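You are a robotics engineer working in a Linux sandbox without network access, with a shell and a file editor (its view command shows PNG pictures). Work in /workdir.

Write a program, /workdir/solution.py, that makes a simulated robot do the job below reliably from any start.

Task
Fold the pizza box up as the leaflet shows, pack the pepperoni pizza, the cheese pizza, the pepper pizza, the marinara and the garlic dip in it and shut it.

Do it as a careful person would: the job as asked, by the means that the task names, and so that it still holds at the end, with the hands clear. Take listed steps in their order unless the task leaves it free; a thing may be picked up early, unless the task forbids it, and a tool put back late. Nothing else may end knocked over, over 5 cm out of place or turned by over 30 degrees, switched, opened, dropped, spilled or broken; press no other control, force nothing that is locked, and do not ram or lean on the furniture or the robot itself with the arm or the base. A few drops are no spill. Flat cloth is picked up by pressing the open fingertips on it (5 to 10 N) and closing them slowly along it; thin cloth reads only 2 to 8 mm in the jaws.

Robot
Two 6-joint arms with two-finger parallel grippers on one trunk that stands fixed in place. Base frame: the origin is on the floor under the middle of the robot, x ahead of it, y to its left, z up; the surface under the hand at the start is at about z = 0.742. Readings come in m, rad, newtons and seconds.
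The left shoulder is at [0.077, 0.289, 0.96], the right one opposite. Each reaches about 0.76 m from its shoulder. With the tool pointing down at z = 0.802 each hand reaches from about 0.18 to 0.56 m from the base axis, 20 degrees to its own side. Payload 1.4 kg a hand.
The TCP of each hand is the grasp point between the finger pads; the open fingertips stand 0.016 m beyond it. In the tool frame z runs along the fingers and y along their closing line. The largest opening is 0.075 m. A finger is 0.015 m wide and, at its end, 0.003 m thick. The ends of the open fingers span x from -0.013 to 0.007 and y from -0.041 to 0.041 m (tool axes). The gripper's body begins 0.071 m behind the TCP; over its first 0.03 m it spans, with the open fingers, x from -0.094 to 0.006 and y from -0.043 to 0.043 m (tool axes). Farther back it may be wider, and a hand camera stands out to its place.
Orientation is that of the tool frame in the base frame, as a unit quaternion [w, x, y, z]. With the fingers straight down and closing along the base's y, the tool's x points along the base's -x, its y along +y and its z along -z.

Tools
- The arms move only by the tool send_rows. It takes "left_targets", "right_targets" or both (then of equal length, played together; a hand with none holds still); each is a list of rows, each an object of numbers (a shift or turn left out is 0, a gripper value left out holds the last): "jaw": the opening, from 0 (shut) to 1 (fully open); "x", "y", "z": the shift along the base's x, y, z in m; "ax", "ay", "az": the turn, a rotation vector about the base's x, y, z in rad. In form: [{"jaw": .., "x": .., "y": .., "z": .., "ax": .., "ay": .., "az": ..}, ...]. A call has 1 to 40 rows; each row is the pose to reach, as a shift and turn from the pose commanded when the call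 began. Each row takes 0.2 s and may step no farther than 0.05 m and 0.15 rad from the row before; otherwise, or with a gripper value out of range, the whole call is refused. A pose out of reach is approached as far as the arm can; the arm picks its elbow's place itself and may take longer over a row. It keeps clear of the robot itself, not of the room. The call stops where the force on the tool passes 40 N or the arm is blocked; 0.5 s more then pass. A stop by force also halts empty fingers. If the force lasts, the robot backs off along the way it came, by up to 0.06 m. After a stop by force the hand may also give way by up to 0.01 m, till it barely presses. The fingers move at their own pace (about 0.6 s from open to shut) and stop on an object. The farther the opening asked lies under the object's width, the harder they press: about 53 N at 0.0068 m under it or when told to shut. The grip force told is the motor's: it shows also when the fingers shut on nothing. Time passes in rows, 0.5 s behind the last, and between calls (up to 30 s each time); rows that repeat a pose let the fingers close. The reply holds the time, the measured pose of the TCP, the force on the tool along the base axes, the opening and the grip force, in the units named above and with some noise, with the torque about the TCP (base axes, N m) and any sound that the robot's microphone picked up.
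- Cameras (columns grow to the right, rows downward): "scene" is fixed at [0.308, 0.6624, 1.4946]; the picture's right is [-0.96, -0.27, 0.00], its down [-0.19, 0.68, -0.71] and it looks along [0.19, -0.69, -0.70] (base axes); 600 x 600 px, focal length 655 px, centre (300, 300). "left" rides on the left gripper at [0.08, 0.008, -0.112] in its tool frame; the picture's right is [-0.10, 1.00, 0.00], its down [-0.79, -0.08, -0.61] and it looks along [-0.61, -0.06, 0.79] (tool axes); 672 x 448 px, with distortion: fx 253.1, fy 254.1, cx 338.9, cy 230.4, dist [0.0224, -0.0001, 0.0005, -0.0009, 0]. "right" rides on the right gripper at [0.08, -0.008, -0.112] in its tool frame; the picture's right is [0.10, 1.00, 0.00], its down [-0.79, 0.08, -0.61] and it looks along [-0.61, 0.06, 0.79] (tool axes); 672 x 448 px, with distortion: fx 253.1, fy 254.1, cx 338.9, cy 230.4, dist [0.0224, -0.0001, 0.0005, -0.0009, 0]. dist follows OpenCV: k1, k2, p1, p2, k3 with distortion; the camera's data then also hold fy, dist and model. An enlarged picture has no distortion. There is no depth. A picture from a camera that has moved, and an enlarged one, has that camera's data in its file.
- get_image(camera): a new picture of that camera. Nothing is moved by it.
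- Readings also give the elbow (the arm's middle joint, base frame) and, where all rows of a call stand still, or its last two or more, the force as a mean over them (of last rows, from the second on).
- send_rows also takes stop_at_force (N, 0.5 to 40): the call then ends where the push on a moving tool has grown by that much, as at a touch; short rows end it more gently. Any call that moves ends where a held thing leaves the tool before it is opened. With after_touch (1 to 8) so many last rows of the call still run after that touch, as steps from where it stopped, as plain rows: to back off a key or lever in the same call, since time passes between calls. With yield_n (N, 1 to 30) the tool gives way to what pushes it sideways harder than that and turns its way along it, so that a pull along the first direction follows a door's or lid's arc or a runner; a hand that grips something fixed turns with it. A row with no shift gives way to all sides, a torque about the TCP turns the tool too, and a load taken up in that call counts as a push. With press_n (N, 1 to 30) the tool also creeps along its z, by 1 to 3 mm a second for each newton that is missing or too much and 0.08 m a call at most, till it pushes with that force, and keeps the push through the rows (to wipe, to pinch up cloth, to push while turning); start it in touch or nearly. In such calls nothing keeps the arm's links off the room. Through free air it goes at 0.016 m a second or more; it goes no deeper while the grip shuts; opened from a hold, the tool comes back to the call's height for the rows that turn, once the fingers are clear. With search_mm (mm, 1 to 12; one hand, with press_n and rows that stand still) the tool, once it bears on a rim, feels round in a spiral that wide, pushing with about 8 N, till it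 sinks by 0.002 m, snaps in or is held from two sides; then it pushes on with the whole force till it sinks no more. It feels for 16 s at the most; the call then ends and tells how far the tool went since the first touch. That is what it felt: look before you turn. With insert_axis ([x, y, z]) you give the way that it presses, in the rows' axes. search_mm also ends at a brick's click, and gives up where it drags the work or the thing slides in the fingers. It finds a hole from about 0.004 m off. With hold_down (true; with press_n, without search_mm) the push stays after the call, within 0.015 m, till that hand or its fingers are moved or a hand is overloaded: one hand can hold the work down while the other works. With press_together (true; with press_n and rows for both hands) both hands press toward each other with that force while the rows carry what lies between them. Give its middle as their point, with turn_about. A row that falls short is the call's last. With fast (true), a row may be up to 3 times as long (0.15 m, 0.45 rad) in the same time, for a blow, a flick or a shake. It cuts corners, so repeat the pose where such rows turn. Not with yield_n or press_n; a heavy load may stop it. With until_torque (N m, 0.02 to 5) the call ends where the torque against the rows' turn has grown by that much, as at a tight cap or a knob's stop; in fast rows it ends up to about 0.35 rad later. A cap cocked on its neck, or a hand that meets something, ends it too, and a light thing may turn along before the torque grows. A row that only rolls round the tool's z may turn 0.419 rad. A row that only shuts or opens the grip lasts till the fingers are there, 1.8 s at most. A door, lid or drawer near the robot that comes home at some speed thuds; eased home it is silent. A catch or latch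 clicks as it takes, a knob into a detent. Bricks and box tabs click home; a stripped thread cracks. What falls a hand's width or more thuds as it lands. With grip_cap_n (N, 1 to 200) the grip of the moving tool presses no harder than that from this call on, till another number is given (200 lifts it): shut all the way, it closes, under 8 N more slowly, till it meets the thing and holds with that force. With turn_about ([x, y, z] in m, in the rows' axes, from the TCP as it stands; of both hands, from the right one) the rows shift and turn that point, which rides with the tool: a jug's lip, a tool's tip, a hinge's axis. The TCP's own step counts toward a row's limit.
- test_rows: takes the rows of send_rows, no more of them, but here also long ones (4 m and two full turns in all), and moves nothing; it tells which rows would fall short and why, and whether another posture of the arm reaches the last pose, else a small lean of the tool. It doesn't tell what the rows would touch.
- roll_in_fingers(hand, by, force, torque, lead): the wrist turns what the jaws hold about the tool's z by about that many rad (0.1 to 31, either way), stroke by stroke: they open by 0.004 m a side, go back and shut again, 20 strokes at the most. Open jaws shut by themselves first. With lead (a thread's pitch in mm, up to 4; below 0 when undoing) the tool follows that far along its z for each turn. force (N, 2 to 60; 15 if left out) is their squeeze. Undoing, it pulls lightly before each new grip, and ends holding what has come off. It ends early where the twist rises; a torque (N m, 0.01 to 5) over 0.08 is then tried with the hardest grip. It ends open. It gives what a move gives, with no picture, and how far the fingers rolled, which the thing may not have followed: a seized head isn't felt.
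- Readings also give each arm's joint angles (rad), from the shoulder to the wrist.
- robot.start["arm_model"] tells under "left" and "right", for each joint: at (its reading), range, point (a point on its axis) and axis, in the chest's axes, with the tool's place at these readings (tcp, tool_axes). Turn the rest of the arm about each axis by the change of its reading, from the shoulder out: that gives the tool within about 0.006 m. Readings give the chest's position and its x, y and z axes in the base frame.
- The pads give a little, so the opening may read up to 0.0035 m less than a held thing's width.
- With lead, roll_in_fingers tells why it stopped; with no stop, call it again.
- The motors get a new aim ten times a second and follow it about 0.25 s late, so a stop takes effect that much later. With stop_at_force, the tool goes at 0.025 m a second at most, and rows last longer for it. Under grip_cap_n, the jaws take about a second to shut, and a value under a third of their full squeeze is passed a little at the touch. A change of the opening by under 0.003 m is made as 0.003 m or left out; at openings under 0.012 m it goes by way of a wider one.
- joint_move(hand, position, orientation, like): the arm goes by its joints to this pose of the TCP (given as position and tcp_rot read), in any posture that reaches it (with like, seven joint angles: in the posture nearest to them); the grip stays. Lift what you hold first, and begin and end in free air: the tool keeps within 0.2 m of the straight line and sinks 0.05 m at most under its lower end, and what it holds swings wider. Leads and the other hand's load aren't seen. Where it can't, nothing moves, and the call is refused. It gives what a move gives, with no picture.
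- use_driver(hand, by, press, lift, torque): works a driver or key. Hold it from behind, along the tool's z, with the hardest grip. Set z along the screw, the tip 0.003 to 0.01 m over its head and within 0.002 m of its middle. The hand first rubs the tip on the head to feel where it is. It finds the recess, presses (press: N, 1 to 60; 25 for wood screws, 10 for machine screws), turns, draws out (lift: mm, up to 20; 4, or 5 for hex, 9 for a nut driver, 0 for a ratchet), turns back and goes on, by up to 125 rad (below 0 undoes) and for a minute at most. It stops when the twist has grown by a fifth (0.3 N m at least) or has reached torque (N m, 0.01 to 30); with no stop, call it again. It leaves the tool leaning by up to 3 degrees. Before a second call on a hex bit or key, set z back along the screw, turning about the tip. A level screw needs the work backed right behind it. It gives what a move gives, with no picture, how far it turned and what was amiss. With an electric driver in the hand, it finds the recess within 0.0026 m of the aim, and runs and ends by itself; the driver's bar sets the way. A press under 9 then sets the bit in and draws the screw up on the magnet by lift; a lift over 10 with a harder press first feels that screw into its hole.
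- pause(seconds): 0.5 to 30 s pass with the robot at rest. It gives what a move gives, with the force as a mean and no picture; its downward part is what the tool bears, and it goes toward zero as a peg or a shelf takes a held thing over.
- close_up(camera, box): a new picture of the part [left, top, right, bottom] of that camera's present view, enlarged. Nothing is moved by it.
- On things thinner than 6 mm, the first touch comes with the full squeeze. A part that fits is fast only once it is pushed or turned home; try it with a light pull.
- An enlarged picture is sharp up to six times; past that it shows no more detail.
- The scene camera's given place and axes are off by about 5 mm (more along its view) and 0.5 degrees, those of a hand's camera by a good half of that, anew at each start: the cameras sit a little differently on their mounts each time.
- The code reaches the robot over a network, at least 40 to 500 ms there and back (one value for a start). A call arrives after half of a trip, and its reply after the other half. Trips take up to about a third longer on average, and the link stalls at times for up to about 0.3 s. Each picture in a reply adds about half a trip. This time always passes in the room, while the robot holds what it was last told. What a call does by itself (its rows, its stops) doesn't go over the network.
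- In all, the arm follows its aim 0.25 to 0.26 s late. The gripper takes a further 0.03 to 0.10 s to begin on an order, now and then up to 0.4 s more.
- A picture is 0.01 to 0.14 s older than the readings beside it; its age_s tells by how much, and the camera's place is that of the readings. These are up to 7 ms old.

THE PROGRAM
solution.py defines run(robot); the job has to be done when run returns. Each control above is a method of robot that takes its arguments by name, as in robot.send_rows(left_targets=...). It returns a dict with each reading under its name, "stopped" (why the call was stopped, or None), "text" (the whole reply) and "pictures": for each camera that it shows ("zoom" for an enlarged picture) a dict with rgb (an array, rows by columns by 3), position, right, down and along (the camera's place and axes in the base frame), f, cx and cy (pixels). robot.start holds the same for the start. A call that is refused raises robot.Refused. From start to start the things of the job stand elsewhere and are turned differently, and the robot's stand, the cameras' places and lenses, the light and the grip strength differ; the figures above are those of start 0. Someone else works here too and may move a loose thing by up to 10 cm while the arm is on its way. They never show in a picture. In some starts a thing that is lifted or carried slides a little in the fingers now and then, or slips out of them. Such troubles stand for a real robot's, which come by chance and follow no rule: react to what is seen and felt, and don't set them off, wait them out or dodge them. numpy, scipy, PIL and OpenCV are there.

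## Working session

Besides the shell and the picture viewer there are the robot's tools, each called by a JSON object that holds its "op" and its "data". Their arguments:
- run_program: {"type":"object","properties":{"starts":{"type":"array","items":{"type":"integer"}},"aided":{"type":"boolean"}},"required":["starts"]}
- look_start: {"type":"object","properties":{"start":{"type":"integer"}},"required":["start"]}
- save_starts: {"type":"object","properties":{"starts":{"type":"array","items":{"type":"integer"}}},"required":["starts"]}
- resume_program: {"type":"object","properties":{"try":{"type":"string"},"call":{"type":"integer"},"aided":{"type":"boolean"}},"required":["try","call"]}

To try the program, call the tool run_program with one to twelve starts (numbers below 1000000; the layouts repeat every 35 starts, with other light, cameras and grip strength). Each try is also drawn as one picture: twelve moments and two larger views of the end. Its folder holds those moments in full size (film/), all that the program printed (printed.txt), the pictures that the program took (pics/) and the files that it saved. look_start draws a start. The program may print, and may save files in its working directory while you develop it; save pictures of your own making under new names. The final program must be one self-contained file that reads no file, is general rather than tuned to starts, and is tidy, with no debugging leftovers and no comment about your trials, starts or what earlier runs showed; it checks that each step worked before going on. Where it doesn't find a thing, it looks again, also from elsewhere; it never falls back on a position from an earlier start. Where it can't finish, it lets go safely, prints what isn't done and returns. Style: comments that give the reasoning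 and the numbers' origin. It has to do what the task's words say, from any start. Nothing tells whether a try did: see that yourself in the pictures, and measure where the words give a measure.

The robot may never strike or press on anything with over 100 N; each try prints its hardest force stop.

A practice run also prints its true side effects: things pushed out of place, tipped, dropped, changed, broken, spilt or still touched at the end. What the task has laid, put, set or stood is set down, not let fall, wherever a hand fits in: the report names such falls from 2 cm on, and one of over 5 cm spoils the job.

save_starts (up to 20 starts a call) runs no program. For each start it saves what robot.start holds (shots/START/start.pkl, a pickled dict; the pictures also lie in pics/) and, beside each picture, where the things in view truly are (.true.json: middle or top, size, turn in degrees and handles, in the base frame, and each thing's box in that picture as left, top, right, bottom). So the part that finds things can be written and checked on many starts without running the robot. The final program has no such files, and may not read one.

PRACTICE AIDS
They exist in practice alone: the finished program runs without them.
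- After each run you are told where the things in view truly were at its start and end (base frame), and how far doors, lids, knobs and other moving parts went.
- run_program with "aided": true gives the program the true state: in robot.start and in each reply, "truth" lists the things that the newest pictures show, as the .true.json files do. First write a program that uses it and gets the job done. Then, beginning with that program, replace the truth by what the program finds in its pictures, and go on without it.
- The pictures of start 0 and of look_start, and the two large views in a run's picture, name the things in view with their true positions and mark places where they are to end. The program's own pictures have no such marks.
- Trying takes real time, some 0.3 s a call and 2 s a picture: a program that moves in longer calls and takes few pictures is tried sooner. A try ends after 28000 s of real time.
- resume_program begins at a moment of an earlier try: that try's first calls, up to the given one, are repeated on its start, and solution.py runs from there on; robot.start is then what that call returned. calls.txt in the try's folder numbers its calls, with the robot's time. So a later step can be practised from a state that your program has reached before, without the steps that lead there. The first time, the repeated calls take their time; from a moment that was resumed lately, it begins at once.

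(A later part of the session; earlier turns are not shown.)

```bash
cd /workdir && ls && wc -l src/* && cat mk fin
```

```text
dry
exp.py
exp0.py
exp_drop.py
exp_full.py
exp_grip.py
exp_lid.py
fin
last
lib0.py
m.pkl
mk
old
pics
runs
set.pkl
shots
solution.py
src
start0
tools
v
    94 src/01_geom.py
   132 src/02_box.py
    61 src/03_arm.py
    89 src/04_solids.py
    75 src/05_view.py
   342 src/06_belief.py
    56 src/07_find.py
   495 src/08_motion.py
   273 src/09_fold.py
   170 src/10_front.py
   264 src/11_lid.py
   169 src/12_food.py
   184 src/13_pack.py
    88 src/14_main.py
   106 src/dev.py
  2598 total
#!/bin/bash
# mk exp.py : builds a development solution.py
cd /workdir; cat src/[0-9]*.py src/dev.py ${1:-exp.py} > solution.py; python3 -c "import ast;ast.parse(open('solution.py').read())"
#!/bin/bash
# builds the final solution.py
cd /workdir; cat src/[0-9]*.py | grep -v '# DEV' > solution.py; python3 -c "exec(open('solution.py').read())"; wc solution.py
```

```bash
cd /workdir && cat src/10_front* && cat src/14_main*
```

```text
# ---------------------------------------------------------------------------------------------
# The front wall, which rolls over the front ears and locks into the base.
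# ---------------------------------------------------------------------------------------------

def hook_inner_wall(cell):
    """Turn the inner wall up and the front wall down. Of the two creases between them, the inner one is the weaker and bends."""
    belief = cell.belief
    skew = max(0, 90 - belief["front"] - belief["top"] - belief["inner"])
    options = [(abs(along) / 15 + abs(slant) / 10 + less / 4,
                partial(fold_path, belief, "inner", Grip(along, width_of("inner"), slant, flip, 17 / cos(slant), skew),
                        120 - less, {"front": 4, "top": 10}, (-130, 0, 0)))
               for along, slant, flip, less in itertools.product((0, -15, 15), (0, -15, 15, -28, 28), (0, 180), (0, 10, 20, 30))]
    fold(cell, "inner", *approach(cell, 420, 20, options, ["inner"], held=ANYWHERE), 25)


Poise = namedtuple("Poise", "along lean slant flip")


def push_step(belief, name, poise, folds, width, overlap, gap, force):
    """The outer finger, or both when shut, behind a panel and reaching so far in from its edge."""
    panel = belief.panel(name, folds) @ crease_frame(name, poise.along)
    rotation = (belief.box @ crease_frame(name))[:3, :3] @ rx(poise.lean)
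    _, radial, inward = panel[:3, :3].T
    _, outward, up = rotation.T
    # A panel that overhangs the fingertip bears on the finger with its edge.
    point = apply(panel, (0, width, -CARD / 2)) - overlap * (up if up @ inward > 0 else radial)
    frame = pose(point + outward * (-gap / 2 if gap else 3), rotation)
    step = fingers_at(frame, (0, 0, 0), ry(poise.slant) @ rz(poise.flip), gap, folds=folds)
    sunk = belief["box"][2] - CARD / 2 - apply(step.tool, hand_points(gap))[:, 2].min()
    # Part of the push goes toward the crease, so that a slip takes the finger away from the edge.
    return raised(step, max(sunk, 0))._replace(push=np.r_[force * (inward - 0.5 * radial), 0, 0, 0])


def drawn_out(belief, name, step, distance):
    """The step moved level, away from a crease of the flat blank."""
    return step._replace(tool=pose(distance * (belief.box @ crease_frame(name))[:3, 1]) @ step.tool, push=NO_PUSH)


def double_path(belief, name, poise, farthest, others):
    final = {**others, name: farthest}
    stages = [{crease: belief[crease] + share * (angle - belief[crease]) for crease, angle in final.items()}
              for share in np.linspace(0, 1, 7)]
    over = [push_step(belief, name, poise, folds, width_of(name), 16, 0, 3) for folds in stages]
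    behind = drawn_out(belief, name, over[0], 12)
    press = bearing_on(over[-1], apply(over[-1].tool, TIP), (0, 0, -6))
    return [raised(behind, 35), behind], over, [press], [raised(step, 6) for step in over[:2:-1]] + [raised(over[3], 45)]


def double_over(cell, name, poises, others):
    """Push a standing flap right over onto its neighbour, so that it rests beyond the square."""
    belief = cell.belief
    options = [(abs(poise.along) / 15 + abs(poise.slant) / 10 + abs(poise.lean + 10) / 10,
                partial(double_path, belief, name, poise, 162, others)) for poise in poises]
    hand, make = approach(cell, 420, 30, options, [name, PANELS[name][0], *others], held=ANYWHERE)
    near, over, press, leave = make()
    cell.move(hand, near, speed=60)
    cell.work(hand, over, stride=9)
    cell.move(hand, press, rest=2)
    cell.wait(SETTING)
    show(cell,hand,'doubled')    # DEV
    cell.move(hand, leave, speed=80)
    belief.box_may_slide(4)
    belief.assume(name, 95, 10)
    for crease in others:
        belief.assume(crease, 4, 4)
    cell.inspect(hand)


def roll_path(belief, poise):
    ridge = width_of("front") + width_of("top")

    def lifting(angle, lean, gap=OPEN - 1):
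        return push_step(belief, "front", poise._replace(lean=lean), {"front": angle}, ridge, 14, gap, 4)

    def pressing(angles, lean, force, **more):
        """The finger on the lid's side presses the inner wall down; the other one backs the front wall."""
        folds = dict(zip(("front", "top", "inner"), angles))
        panels = panel_poses({**belief.angles, **folds})
        point = apply(panels["inner"], (-132.5 - 35, poise.along, -CARD / 2))
        corners = apply(panels["top"], [(-125.8, poise.along, -CARD / 2), (-132.5, poise.along, -CARD / 2)])
        across = ry(lean)[:, 0]
        gap = ((point - corners) @ across).max()
        return fingers_at(belief.box, point - across * gap / 2, ry(lean) @ rx(-poise.slant) @ rz(90 + poise.flip), gap,
                          (0, 0, -force), folds=folds, **more)

    rise = [lifting(angle, poise.lean) for angle in spaced(belief["front"], 86)]
    behind = drawn_out(belief, "front", rise[0], 10)
    over = [lifting(87, -26), lifting(87, -26, 42)]
    down = [pressing((85, 10, 106), -8, 4), pressing((87, 10, 120), 0, 4), pressing((89, 20, 126), 0, 4)]
    shut = pressing((90, 57, 123), 0, 0, squeeze=True)
    return ([drawn_back(behind, 65), behind], rise + over + down,
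            [bearing_on(raised(shut, 6), apply(shut.tool, TIP), (0, 0, -12))])


def ridge_path(belief, y, slant, lean):
    step = fingers_at(belief.box, (-70.5, y, WALL + 4), rx(slant) @ ry(lean))
    return ([raised(step, 25), raised(step, 4)],
            [bearing_on(step, apply(step.tool, TIP), belief.box[:3, :3] @ (0.15, 0, -1) * force) for force in (8, 24, 33)])


def lock_front(cell, holder, shut):
    """Press the rolled wall down with the other hand till its tabs click, and tell whether they did."""
    belief, hand, s = cell.belief, OTHER[holder], 1 if holder == "right" else -1
    paths = [(abs(y - 55) / 15 + slant / 10 + lean / 5, partial(ridge_path, belief, s * y, -s * slant, -lean))
             for y, slant, lean in itertools.product((55, 70), (0, 10, 20, 30, 40), (0, 8))]
    cost, make = Planner(cell, hand, ("top", "inner", "front")).best(paths, limit=cell.TOO_TIGHT)
    if make is None:
        raise Trouble("no arm can press the front wall down")
    note('ridge',cost,make.args[1:])    # DEV
    cell.lift_off(hand)
    cell.arrive(hand, make()[0][0], belief["box"][:2], True)
    near, (touch, firm, hard) = make()
    cell.move(hand, near + [touch], speed=40, rest=2)
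    clicks, loose = cell.clicks, raised(shut, 0)._replace(squeeze=False)
    # Squeezing brings the tabs over their slots but also jams them, so the jaws are set to just
    # over three cards' thickness. Should the tabs miss, the jaws work them to and fro.
    for gap, press in ((9.5, firm), (9.5, hard), (4, hard), (10, hard), (4, hard), (16, hard)):
        if cell.clicks < clicks + 2:
            cell.move(holder, [loose._replace(gap=gap)], rest=3)
            cell.move(hand, [press], speed=40, rest=12)
            show(cell,hand,f'press {gap}')    # DEV
    # The tabs hold by friction alone and click before they are quite home.
    cell.move(holder, [loose._replace(gap=12)], rest=3)
    cell.move(hand, [hard], speed=40)
    cell.wait(SETTING)
    show(cell,hand,'home')    # DEV
    cell.move(hand, near[::-1], speed=60)
    return cell.clicks > clicks


def roll_front(cell):
    belief = cell.belief
    options = [(abs(y) / 15 + abs(slant - 38) / 4 + (lean + 24) / 4, partial(roll_path, belief, Poise(y, lean, slant, flip)))
               for y, lean, slant, flip in itertools.product((0, -8, 8), (-24, -16, -8), (30, 38, 45), (0, 180))]
    hand, make = approach(cell, 420, 30, options, ("inner", "top", "front"), ["left"], held=ON_BASE)
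    near, roll, [shut] = make()
    cell.move(hand, near, speed=60)
    cell.work(hand, roll, stride=10, most=18, grip_cap_n=45)
    cell.move(hand, [shut], speed=40, rest=10)
    show(cell,hand,'shut')    # DEV
    if not 5 < belief.gap(hand) < 16:
        raise Trouble("the front wall hasn't rolled over")
    for name, angle in {**shut.folds, "left front ear": 90, "right front ear": 90, "left": 89, "right": 89}.items():
        belief.assume(name, angle, 1)
    locked = lock_front(cell, hand, shut)
    free = raised(shut, 0)._replace(gap=25 if locked else OPEN - 1, squeeze=False)
    cell.move(hand, [free, drawn_back(free, 65)], speed=60)
    for name, angle in zip(("front", "top", "inner"), (89.5, 82, 97) if locked else (52, 31, 89)):
        belief.assume(name, angle, 0.5 if locked else 5)
    if locked:
        belief.locked = {"front", "top", "inner", "left", "right", "left front ear", "right front ear"}
    cell.inspect(hand)


def fold_front(cell, attempt):
    """Take the front wall on from whatever state it is in."""
    belief = cell.belief

    def bend():
        return belief["top"] + belief["inner"]

    if belief["front"] + bend() < ENOUGH_TO_PINCH:
        tip_box(cell, "front", 70, 400, 0)
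    if bend() < 45 or bend() < 82 and belief["front"] > 22:
        hook_inner_wall(cell)
    if 45 <= bend() < 82:
        poises = [Poise(*values) for values in itertools.product((0, -15, 15), (0, -10, -20), (0, -15, 15, -30, 30), (0, 180))]
        double_over(cell, "inner", poises, {"front": 3, "top": 6})
    if bend() >= 82:
        roll_front(cell)
# ---------------------------------------------------------------------------------------------
# The job. Every step ends with a look at the box, and is repeated till that shows it done.
# ---------------------------------------------------------------------------------------------

def survey(cell):
    """Find the blank, and by it the errors of both arms and all cameras."""
    belief = cell.belief
    find_box(belief, cell.scene)
    for hand in HANDS:
        belief.see_fingertips(View(hand, cell.robot.start["pictures"][hand]))
    for hand, s in zip(HANDS, (1, -1)):
        cell.lane = belief.box
        cell.inspect(hand)
        for point, heading in (((-40, s * 80, 0), s * 30), ((90, s * 70, 0), -s * 30), ((60, -s * 70, 0), -s * 60)):
            with contextlib.suppress(Trouble):    # the far side may be out of this hand's reach
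                view = cell.view_of(hand, apply(belief.box, point), 200, heading)
                belief.see_fingertips(view)
                belief.see_box(view)
    cell.lane = belief.box
    for name in FOOD:
        if name not in cell.food:
            look_for(cell, name)


def lift_lid(cell, attempt):
    if cell.belief["back"] + cell.belief["lid"] < 19:
        tip_box(cell, "back", 60, 340, SETTING)
    raise_lid(cell)


# A step is done when its measure is good; after a second attempt, fair will do.
Job = namedtuple("Job", "text action measure good fair")


def jobs(cell):
    belief = cell.belief

    def angle(*names):
        return lambda: sum(belief[name] for name in names)

    # The ears must pass under the rolled front wall, and the lid's side flaps inside the walls.
    for side in HANDS:
        yield Job(f"fold the {side} side up", partial(fold_flap, cell, side, FARTHEST), angle(side), 82, 76)
    for ear in ("left front ear", "right front ear"):
        yield Job(f"fold the {ear} in", partial(fold_ear, cell, ear, 138), angle(ear), 70, 62)
    for ear in ("right back ear", "left back ear"):
        yield Job(f"fold the {ear} in", partial(fold_ear, cell, ear, 152), angle(ear), 86, 84)
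    yield Job("roll the front wall over and lock it", partial(fold_front, cell), lambda: bool(belief.locked), True, True)
    for side in HANDS:
        yield Job(f"fold the lid's {side} flap", partial(fold_flap, cell, side + " flap", FARTHEST), angle(side + " flap"), 86, 82)
    # The lip is left springy: its pressure on the inner wall is what keeps the lid shut.
    yield Job("fold the lid's front flap", partial(fold_flap, cell, "lip", 112), angle("lip"), 58, 50)
    yield Job("raise the back wall and the lid", partial(lift_lid, cell), angle("back", "lid"), 37, 33)
    for name in WAYS_IN:
        yield Job(f"pack the {name}", partial(pack, cell, name), partial(room_round, cell, name), -2, -10)
    yield Job("shut the lid", partial(shut_lid, cell), angle("back", "lid"), 176.5, 176)


def insist(cell, job):
    for attempt in range(5):
        try:
            job.action(attempt)
        except (Trouble, cell.robot.Refused) as trouble:
            print(f"Trouble when trying to {job.text}: {trouble}")
            note('TROUBLE',job.text,trouble)    # DEV
            cell.let_go()
            cell.belief.box_may_slide(12)
            cell.inspect(cell.last_moved, 2)
        note(f'JOB {job.text} #{attempt} -> {job.measure():.0f}')    # DEV
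        if job.measure() >= (job.fair if attempt else job.good):
            return
    raise Trouble("five attempts have failed")


def run(robot):
    cell = Cell(robot)
    left_to_do = list(jobs(cell))
    try:
        survey(cell)
        while left_to_do:
            insist(cell, left_to_do[0])
            del left_to_do[0]
    except (Trouble, robot.Refused) as trouble:
        print(f"Stopped: {trouble}. Not done: {'; '.join(job.text for job in left_to_do)}.")
        cell.let_go()
    for hand in HANDS:
        with contextlib.suppress(Trouble, robot.Refused):
            cell.park(hand)
```

```bash
cd /workdir && tools/lg 093_start105 6 7 | cut -c1-200 | head -120
```

```text
chose right 0.7 tip_path (left (0 50 0 0 28 0) front 70) None
#322 tipped r tip [-70.1 92.5 79.8] err [0.4 -0. 0.5] rot [-0.6 -0.2 0.1] F [-1.1 0.1 3.2] gap 2.1/53.0 T front=69 L=86 lfe=87 rfe=87 box=(380 -195 814 y-4 t70)
 snap 323 
 look 326_right q=0.96 E dbox=[-2.2 -4.5 -0.7 -0.3] T front=32 L=87 lfe=82 R=86 rbe=92 rfe=83 box=(425 -201 741 y-5 t0)
chose left 13.9 fold_path (inner (0 47 28 180 19 55) 90 {front:4 top:10} (-130 0 0)) [170. -105. 0.]
 look 330_right q=0.96 E dbox=[-3.7 -1.4 -0.8 -0.1] 
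#343 over l tip [-121.8 -12.4 34.2] err [3.2 -3.4 0.2] rot [-0.8 -0.6 -0.3] F [-2.3 2.8 2.2] gap 2.3/26.8 T front=5 inner=86 lfe=81 top=11 box=(423 -202 741 y-4 t0)
#344 set l tip [-121.6 -12.2 34.2] err [3.4 -3.2 0.2] rot [-0.8 -0.6 -0.2] F [-1.5 1.3 3.2] gap 2.3/26.2 T inner=87 top=10
chose right 4.4 double_path (inner (0 -10 0 0) 162 {front:3 top:6}) [170. 105. 0.]
 look 355_right q=0.94 T front=12 inner=51 top=0
#362 work [0.5 -0.1 -0.8] r tip [-148.7 2.1 38.1] err [4.5 2.1 1.1] rot [0.2 -0.6 0.1] F [-0.7 -1.2 0. ] gap 0.0/41.3 T inner=58 top=3
#365 work [0.6 -0.5 -1.2] r tip [-142.2 0.2 39.6] err [-1.9 0.2 -0.6] rot [0.4 0.8 -0.1] F [-2.9 0.2 2.3] gap 0.0/40.4 T front=13 inner=64 top=4
#369 work [1.1 -0.3 -1.3] r tip [-134. -1.7 38.8] err [-3. -1.7 -0.4] rot [-0.5 0.6 0.1] F [-2.5 0. 1.7] gap 0.0/41.0 T front=15 inner=70 top=5
#375 work [2.9 -0.6 -0.7] r tip [-128.6 -2.2 33. ] err [-6.6 -2.2 -2.2] rot [-0.4 1.7 0.1] F [-4.5 0.5 2.3] gap 0.0/40.6 T front=23 inner=68
#381 work [7.2 -0.2 -2.6] r tip [-124.1 -6.2 27.3] err [-9.9 -6.2 -1.2] rot [-1.1 2.4 -0. ] F [-9.6 -0.6 3. ] gap 0.0/40.7 T inner=71 box=(427 -205 741 y-3 t0)
#387 work [10.7 1.7 -5. ] r tip [-111.3 -4.1 19.1] err [-2.9 -4.1 -0.7] rot [-0.8 1. 0.4] F [-11.7 -2.7 5.9] gap 0.0/40.8 T front=18 inner=75 top=6 box=(442 -203 741 y-1 
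#390 work [10.1 2.6 -4.3] r tip [-106.8 -1.1 8.1] err [-1.7 -1.1 -1.3] rot [-0.3 0.4 0.6] F [-10.2 -3.4 4.7] gap 0.0/40.5 T front=7 inner=84 top=7 box=(450 -200 741 y-1 t
#392 doubled r tip [-112.8 1.4 2.7] err [-7.7 1.4 -6.7] rot [0.7 2.3 0.6] F [-2.4 -0.9 1.5] gap 0.0/41.0 T front=20 inner=73 top=5
 look 398_right q=0.39/0.42back,front,inner/0.95 E front=5(20) inner=59(51) T inner=51 box=(450 -201 741 y-1 t0)
JOB roll the front wall over and lock it #0 -> 0
chose right 0.2 slide_path (right (-35 50 0 180 23 0) (420 -202 740)) None
 look 400_right q=0.92 E front=5(20) inner=59(51) T top=0
#404 work [0. 0. 0.] r tip [1.1 -95.2 26.5] err [-0. -0.1 0. ] rot [-0.2 -0.1 -0.1] F [1.7 -0.2 0.2] gap 2.1/53.2 T box=(422 -199 741 y-5 t0)
 look 407_right q=0.96 E front=10(20) 
chose left 4.0 double_path (inner (0 -10 15 180) 162 {front:3 top:6}) [170. -105. 0.]
 look 412_left q=0.85 E inner=57(51) 
#419 work [0.5 -0.6 -0.9] l tip [-139.6 -0.8 47.4] err [4.2 -0.8 1.5] rot [-0.1 -0. 0.2] F [-0.4 -1.3 0.5] gap 0.0/41.0 T front=21 inner=54
#423 work [0.6 -0.5 -1.1] l tip [-136.4 0.8 43.5] err [-1.9 0.8 -2. ] rot [0.2 1.1 -0.2] F [-1.7 0.4 0.5] gap 0.0/40.7 T front=20 inner=59 top=3
#425 work [0.6 -0.5 -1.7] l tip [-129.3 0.7 40.7] err [-2.8 0.7 -1.6] rot [0.2 1. -0.2] F [-2.9 3.7 0.8] gap 0.0/40.9 T inner=66 top=4
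#431 work [2.4 -0.9 -1.8] l tip [-124.5 0.6 34.4] err [-5.5 0.6 -2.4] rot [0.6 1.6 -0.2] F [-2.2 3.1 1.6] gap 0.0/40.6 T front=24 inner=68 top=5
#437 work [6.1 -1.6 -3.8] l tip [-121.9 -0.6 28.7] err [-9.3 -0.6 -0.5] rot [0.2 2.2 -0.4] F [-7. 3.6 4.1] gap 0.0/41.0 T front=26 box=(422 -199 741 y-6 t0)
#443 work [8.9 -3.7 -5.4] l tip [-110.1 4.4 18.5] err [-2.2 4.4 -1.4] rot [1. 1.1 0.1] F [-10.2 5.9 4.5] gap 0.0/40.5 T front=22 inner=71 box=(436 -197 741 y-7 t0)
#447 work [8.5 -4.8 -4.8] l tip [-105.6 1.6 10.5] err [-0.4 1.6 1.1] rot [0.4 0.7 0.2] F [-9.1 3.7 4. ] gap 0.0/40.7 T front=13 inner=78 top=6 box=(443 -200 741 y-7 t0)
#449 doubled l tip [-113.5 6.1 -2.6] err [-8.4 6.1 -12. ] rot [1.6 2.3 -0.3] F [-1.5 -0.4 5.4] gap 0.0/41.0 T front=17 inner=76
 look 455_left q=0.90 T lbe=87 box=(441 -199 741 y-8 t0)
JOB roll the front wall over and lock it #1 -> 0
chose left 4.1 double_path (inner (0 -10 15 180) 162 {front:3 top:6}) [170. -105. 0.]
 look 461_left q=0.94 E inner=58(51) T front=20 inner=51 top=0
#468 work [0.5 -0.4 -0.8] l tip [-139.6 -0.2 47.2] err [3.7 -0.2 1.5] rot [-0.2 -0.1 0. ] F [-0.8 2.2 -0.2] gap 0.0/40.6 T front=21 inner=54
#472 work [0.3 -0.4 -0.7] l tip [-136.1 1.4 44.4] err [-1.9 1.4 -0.8] rot [0.4 0.7 0.1] F [-0.5 0.5 0.8] gap 0.0/41.1 T front=22 inner=56
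#476 work [0.9 -0.9 -1.6] l tip [-126.2 -0.2 39.6] err [0.1 -0.2 -2.4] rot [0.1 0.3 -0.1] F [-0.7 -0.6 0.8] gap 0.0/41.0 T front=23 inner=66 top=4
#482 work [2.2 -0.9 -1.9] l tip [-124.1 0.4 35.3] err [-5.2 0.4 -1.2] rot [0.3 1.3 -0.2] F [-2.8 0.9 1.7] gap 0.0/40.6 T front=24 inner=67 box=(442 -199 741 y-8 t0)
#488 work [6. -1.9 -3.6] l tip [-122. 0.6 28.5] err [-9.4 0.6 -0.4] rot [0.7 1.9 -0.2] F [-8. 3.6 4.2] gap 0.0/40.5 T front=25 inner=68 top=5
#494 work [8.9 -4.2 -5.4] l tip [-109.3 3.3 17.2] err [-1.5 3.3 -2.6] rot [0.7 0.9 0.3] F [-8.7 4.7 4.5] gap 0.0/41.1 T front=20 inner=72 rfe=82 top=6 box=(456 -199 741 y
#498 work [8.1 -4.6 -4.1] l tip [-107.1 1.8 9.1] err [-2. 1.8 -0.3] rot [0.6 0.4 0.2] F [-7.5 3.6 3.9] gap 0.0/40.8 T front=11 inner=80 top=7 box=(461 -200 741 y-9 t0)
#500 doubled l tip [-115.6 5.4 -2.9] err [-10.4 5.4 -12.3] rot [1.4 2.4 -0.2] F [-1.7 2.1 5.6] gap 0.0/40.3 T front=16 inner=76 top=6
 look 506_left q=0.91 T box=(459 -199 741 y-9 t0)
JOB roll the front wall over and lock it #2 -> 0
chose right 0.2 slide_path (right (-35 50 0 180 23 0) (420 -202 740)) None
 look 509_right q=0.93 E front=5(20) inner=60(51) T front=20 inner=51 top=0
#513 work [0. 0. 0.] r tip [7.4 -97.1 26.4] err [2.1 1.5 -0. ] rot [-0. -0.4 -0.3] F [1. -0.7 2. ] gap 2.1/53.1 T box=(426 -199 741 y-6 t0)
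 look 516_right q=0.96 E front=11(20) 
chose left 3.6 double_path (inner (0 -10 15 180) 162 {front:3 top:6}) [170. -105. 0.]
 look 521_left q=0.82 E inner=56(51) 
#528 work [0.7 -0.6 -0.4] l tip [-140.6 -0.4 47.4] err [3.8 -0.4 1.9] rot [-0.3 -0.6 0.1] F [0. -0.5 0.5] gap 0.0/0.0 T inner=55
#531 work [0.5 -0.4 -0.9] l tip [-138.1 0.8 43.1] err [-3.2 0.8 -2.2] rot [0.3 0.6 -0.3] F [-2.6 3.2 0.7] gap 0.0/0.2 T front=21 inner=57
#534 work [0.7 -0.6 -1.7] l tip [-130.3 0.3 42.4] err [-3.5 0.3 0.1] rot [0.1 0.4 -0.2] F [-2.9 1.6 1.6] gap 0.0/0.1 T inner=65 top=4
#540 work [2.6 -1.3 -1.4] l tip [-124.5 1.8 37.4] err [-5.2 1.8 0.6] rot [0.7 1. -0.2] F [-2.3 -0.2 2.3] gap 0.0/0.1 T front=24 inner=69 top=5
#546 work [5.8 -3.6 -4.8] l tip [-118.3 2.3 27.1] err [-5.6 2.3 -2.1] rot [0.7 1. -0. ] F [-5.8 4.2 5.1] gap 0.0/0.1 T front=15 inner=103 top=9
#552 work [1.1 -0.5 -2.8] l tip [-94.6 -12. 24.9] err [13.3 -12. 5. ] rot [-3. -2.4 -0.2] F [-0.8 1.4 2.2] gap 0.0/0.0 T front=10 inner=142 lfe=82 rfe=83
#556 work [-0.8 0.8 -3.3] l tip [-107.2 0.7 10.4] err [-2.1 0.7 1. ] rot [0.1 0.7 -0.2] F [-0.3 -0.5 3.5] gap 0.0/0.3 T front=0 inner=153 top=7
#558 doubled l tip [-106. 1. 7.9] err [-0.9 1. -1.5] rot [-0. 0.6 -0.2] F [-0.6 0.6 4.8] gap 0.0/0.5 T inner=155 top=9
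chose left 8.1 roll_path ((0 -24 38 180)) [28. -18. 0.]
 look 567_right q=0.93 T front=12 inner=93
 look 570_left q=0.92 E dbox=[-3.1 2.2 -1.1 -0.4] T top=0
#577 work [1.8 -0. 0.3] l tip [-86.8 -5.6 26.6] err [5.3 -5.6 9. ] rot [-1.2 -1.1 -0.1] F [-1.5 -0.2 1.2] gap 74.1/0.8 T front=23
#582 work [0.9 0.4 0.1] l tip [-86. 4.4 22.2] err [1.6 4.4 -4. ] rot [0.9 0.2 0.4] F [0.4 -0.8 -1.4] gap 73.9/0.1 T front=21
#588 work [0.1 0.5 2.1] l tip [-80.2 2.6 35. ] err [-0.3 2.6 -3.4] rot [0.7 0.4 -0.1] F [-0.7 -0.2 -0.6] gap 74.1/0.5 T front=34
#593 work [0.9 0.2 2.2] l tip [-71.2 1.1 45.8] err [-1.9 1.1 -2.3] rot [0.6 0.4 -0.3] F [-1.6 1.7 -1.5] gap 74.1/0.7 T front=48 lfe=84 rfe=84
#597 work [2.2 -1. 0.5] l tip [-59.3 1.5 53.1] err [-1.7 1.5 -1.2] rot [0.4 0.6 -0.3] F [-3.1 1.4 -0.5] gap 74.1/1.3 T front=63 lfe=86 R=85 rfe=86
#603 work [4. -1.6 -0.3] l tip [-48.8 0.2 54.6] err [-1.7 0.2 -2.3] rot [0.3 0.4 -0.3] F [-3.5 2.1 1.2] gap 74.3/1.4 T front=74 lfe=88 rfe=87
#604 work [4. -1.4 -0.1] l tip [-45.4 -0.1 57.6] err [1.5 -0.1 -0.5] rot [-0.4 0. 0.1] F [-2. -2.2 -0.5] gap 74.3/1.8 T front=82 rfe=88
#608 work [1.6 0.6 1.8] l tip [-60. -0.6 52.1] err [1.3 -0.6 1. ] rot [-0.3 -0.2 0.3] F [-1.6 -0.8 -1.5] gap 42.4/1.4 T front=83 lfe=89 rfe=89
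#611 work [-0.7 -0.2 -2.9] l tip [-70.4 -1.8 46.3] err [-6.4 -1.8 4. ] rot [-0.2 1.2 -0.4] F [-1.4 0.5 4.2] gap 33.8/0.6 T front=76 inner=112 lfe=88 R=87 rfe=88 top=4
#612 work [0.2 -0.8 -3.9] l tip [-65. -1.8 38.4] err [-0. -1.8 2.4] rot [-0.2 -0.7 -0.1] F [-1.3 1.9 2.6] gap 30.9/0.5 T front=84 inner=124 lfe=89 R=90 rfe=89 top=5
#614 work [0.1 -0.5 -4.1] l tip [-63.5 -2.3 27.5] err [2.9 -2.3 -0.3] rot [-0.4 -0.8 0. ] F [1.3 -1.4 2.5] gap 25.0/0.4 T front=89 inner=138 lfe=90 rfe=90 top=6
#615 shut l tip [-72.9 -1.4 24.5] err [0.4 -1.4 0.5] rot [-0.1 -0.4 -0. ] F [1. -0.6 10. ] gap 10.5/53.3 T front=91 inner=130 top=40
ridge 5.73 (-70, 30, 0)
 look 618_right q=0.94 T inner=123 L=91 R=91 top=56 box=(426 -198 742 y-6 t0)
#621 press 9.5 r tip [-66.9 -72.3 51.2] err [3.6 -2.3 -2.3] rot [-0.6 -1. 0.3] F [-3.4 0. 25.1] gap 0.0/36.4 T front=90 inner=109 top=69 box=(424 -196 741 y-4 t0)
#623 press 9.5 r tip [-66.7 -73.2 49.9] err [3.8 -3.2 -3.6] rot [-0.8 -1.1 0.3] F [-3. 0.1 34.5] gap 0.0/36.0 
#625 press 4 r tip [-66.5 -73.1 49.8] err [4. -3.1 -3.7] rot [-0.8 -1.1 0.3] F [-3.5 0.6 35.7] gap 0.0/36.1 T inner=110 top=70
 TEXT heard: click, click
#627 press 10 r tip [-65.3 -73. 48.5] err [5.2 -3. -5. ] rot [-0.8 -1.3 0.3] F [-4.2 -0.2 31.9] gap 0.0/35.8 T inner=94 top=87
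#630 home r tip [-64.6 -73.3 48.1] err [5.9 -3.3 -5.4] rot [-0.8 -1.6 0.3] F [-4.2 -0.1 32.8] gap 0.0/36.5 T front=91 inner=89 top=91 box=(425 -196 741 y-4 t0)
JOB roll the front wall over and lock it #3 -> 1
```

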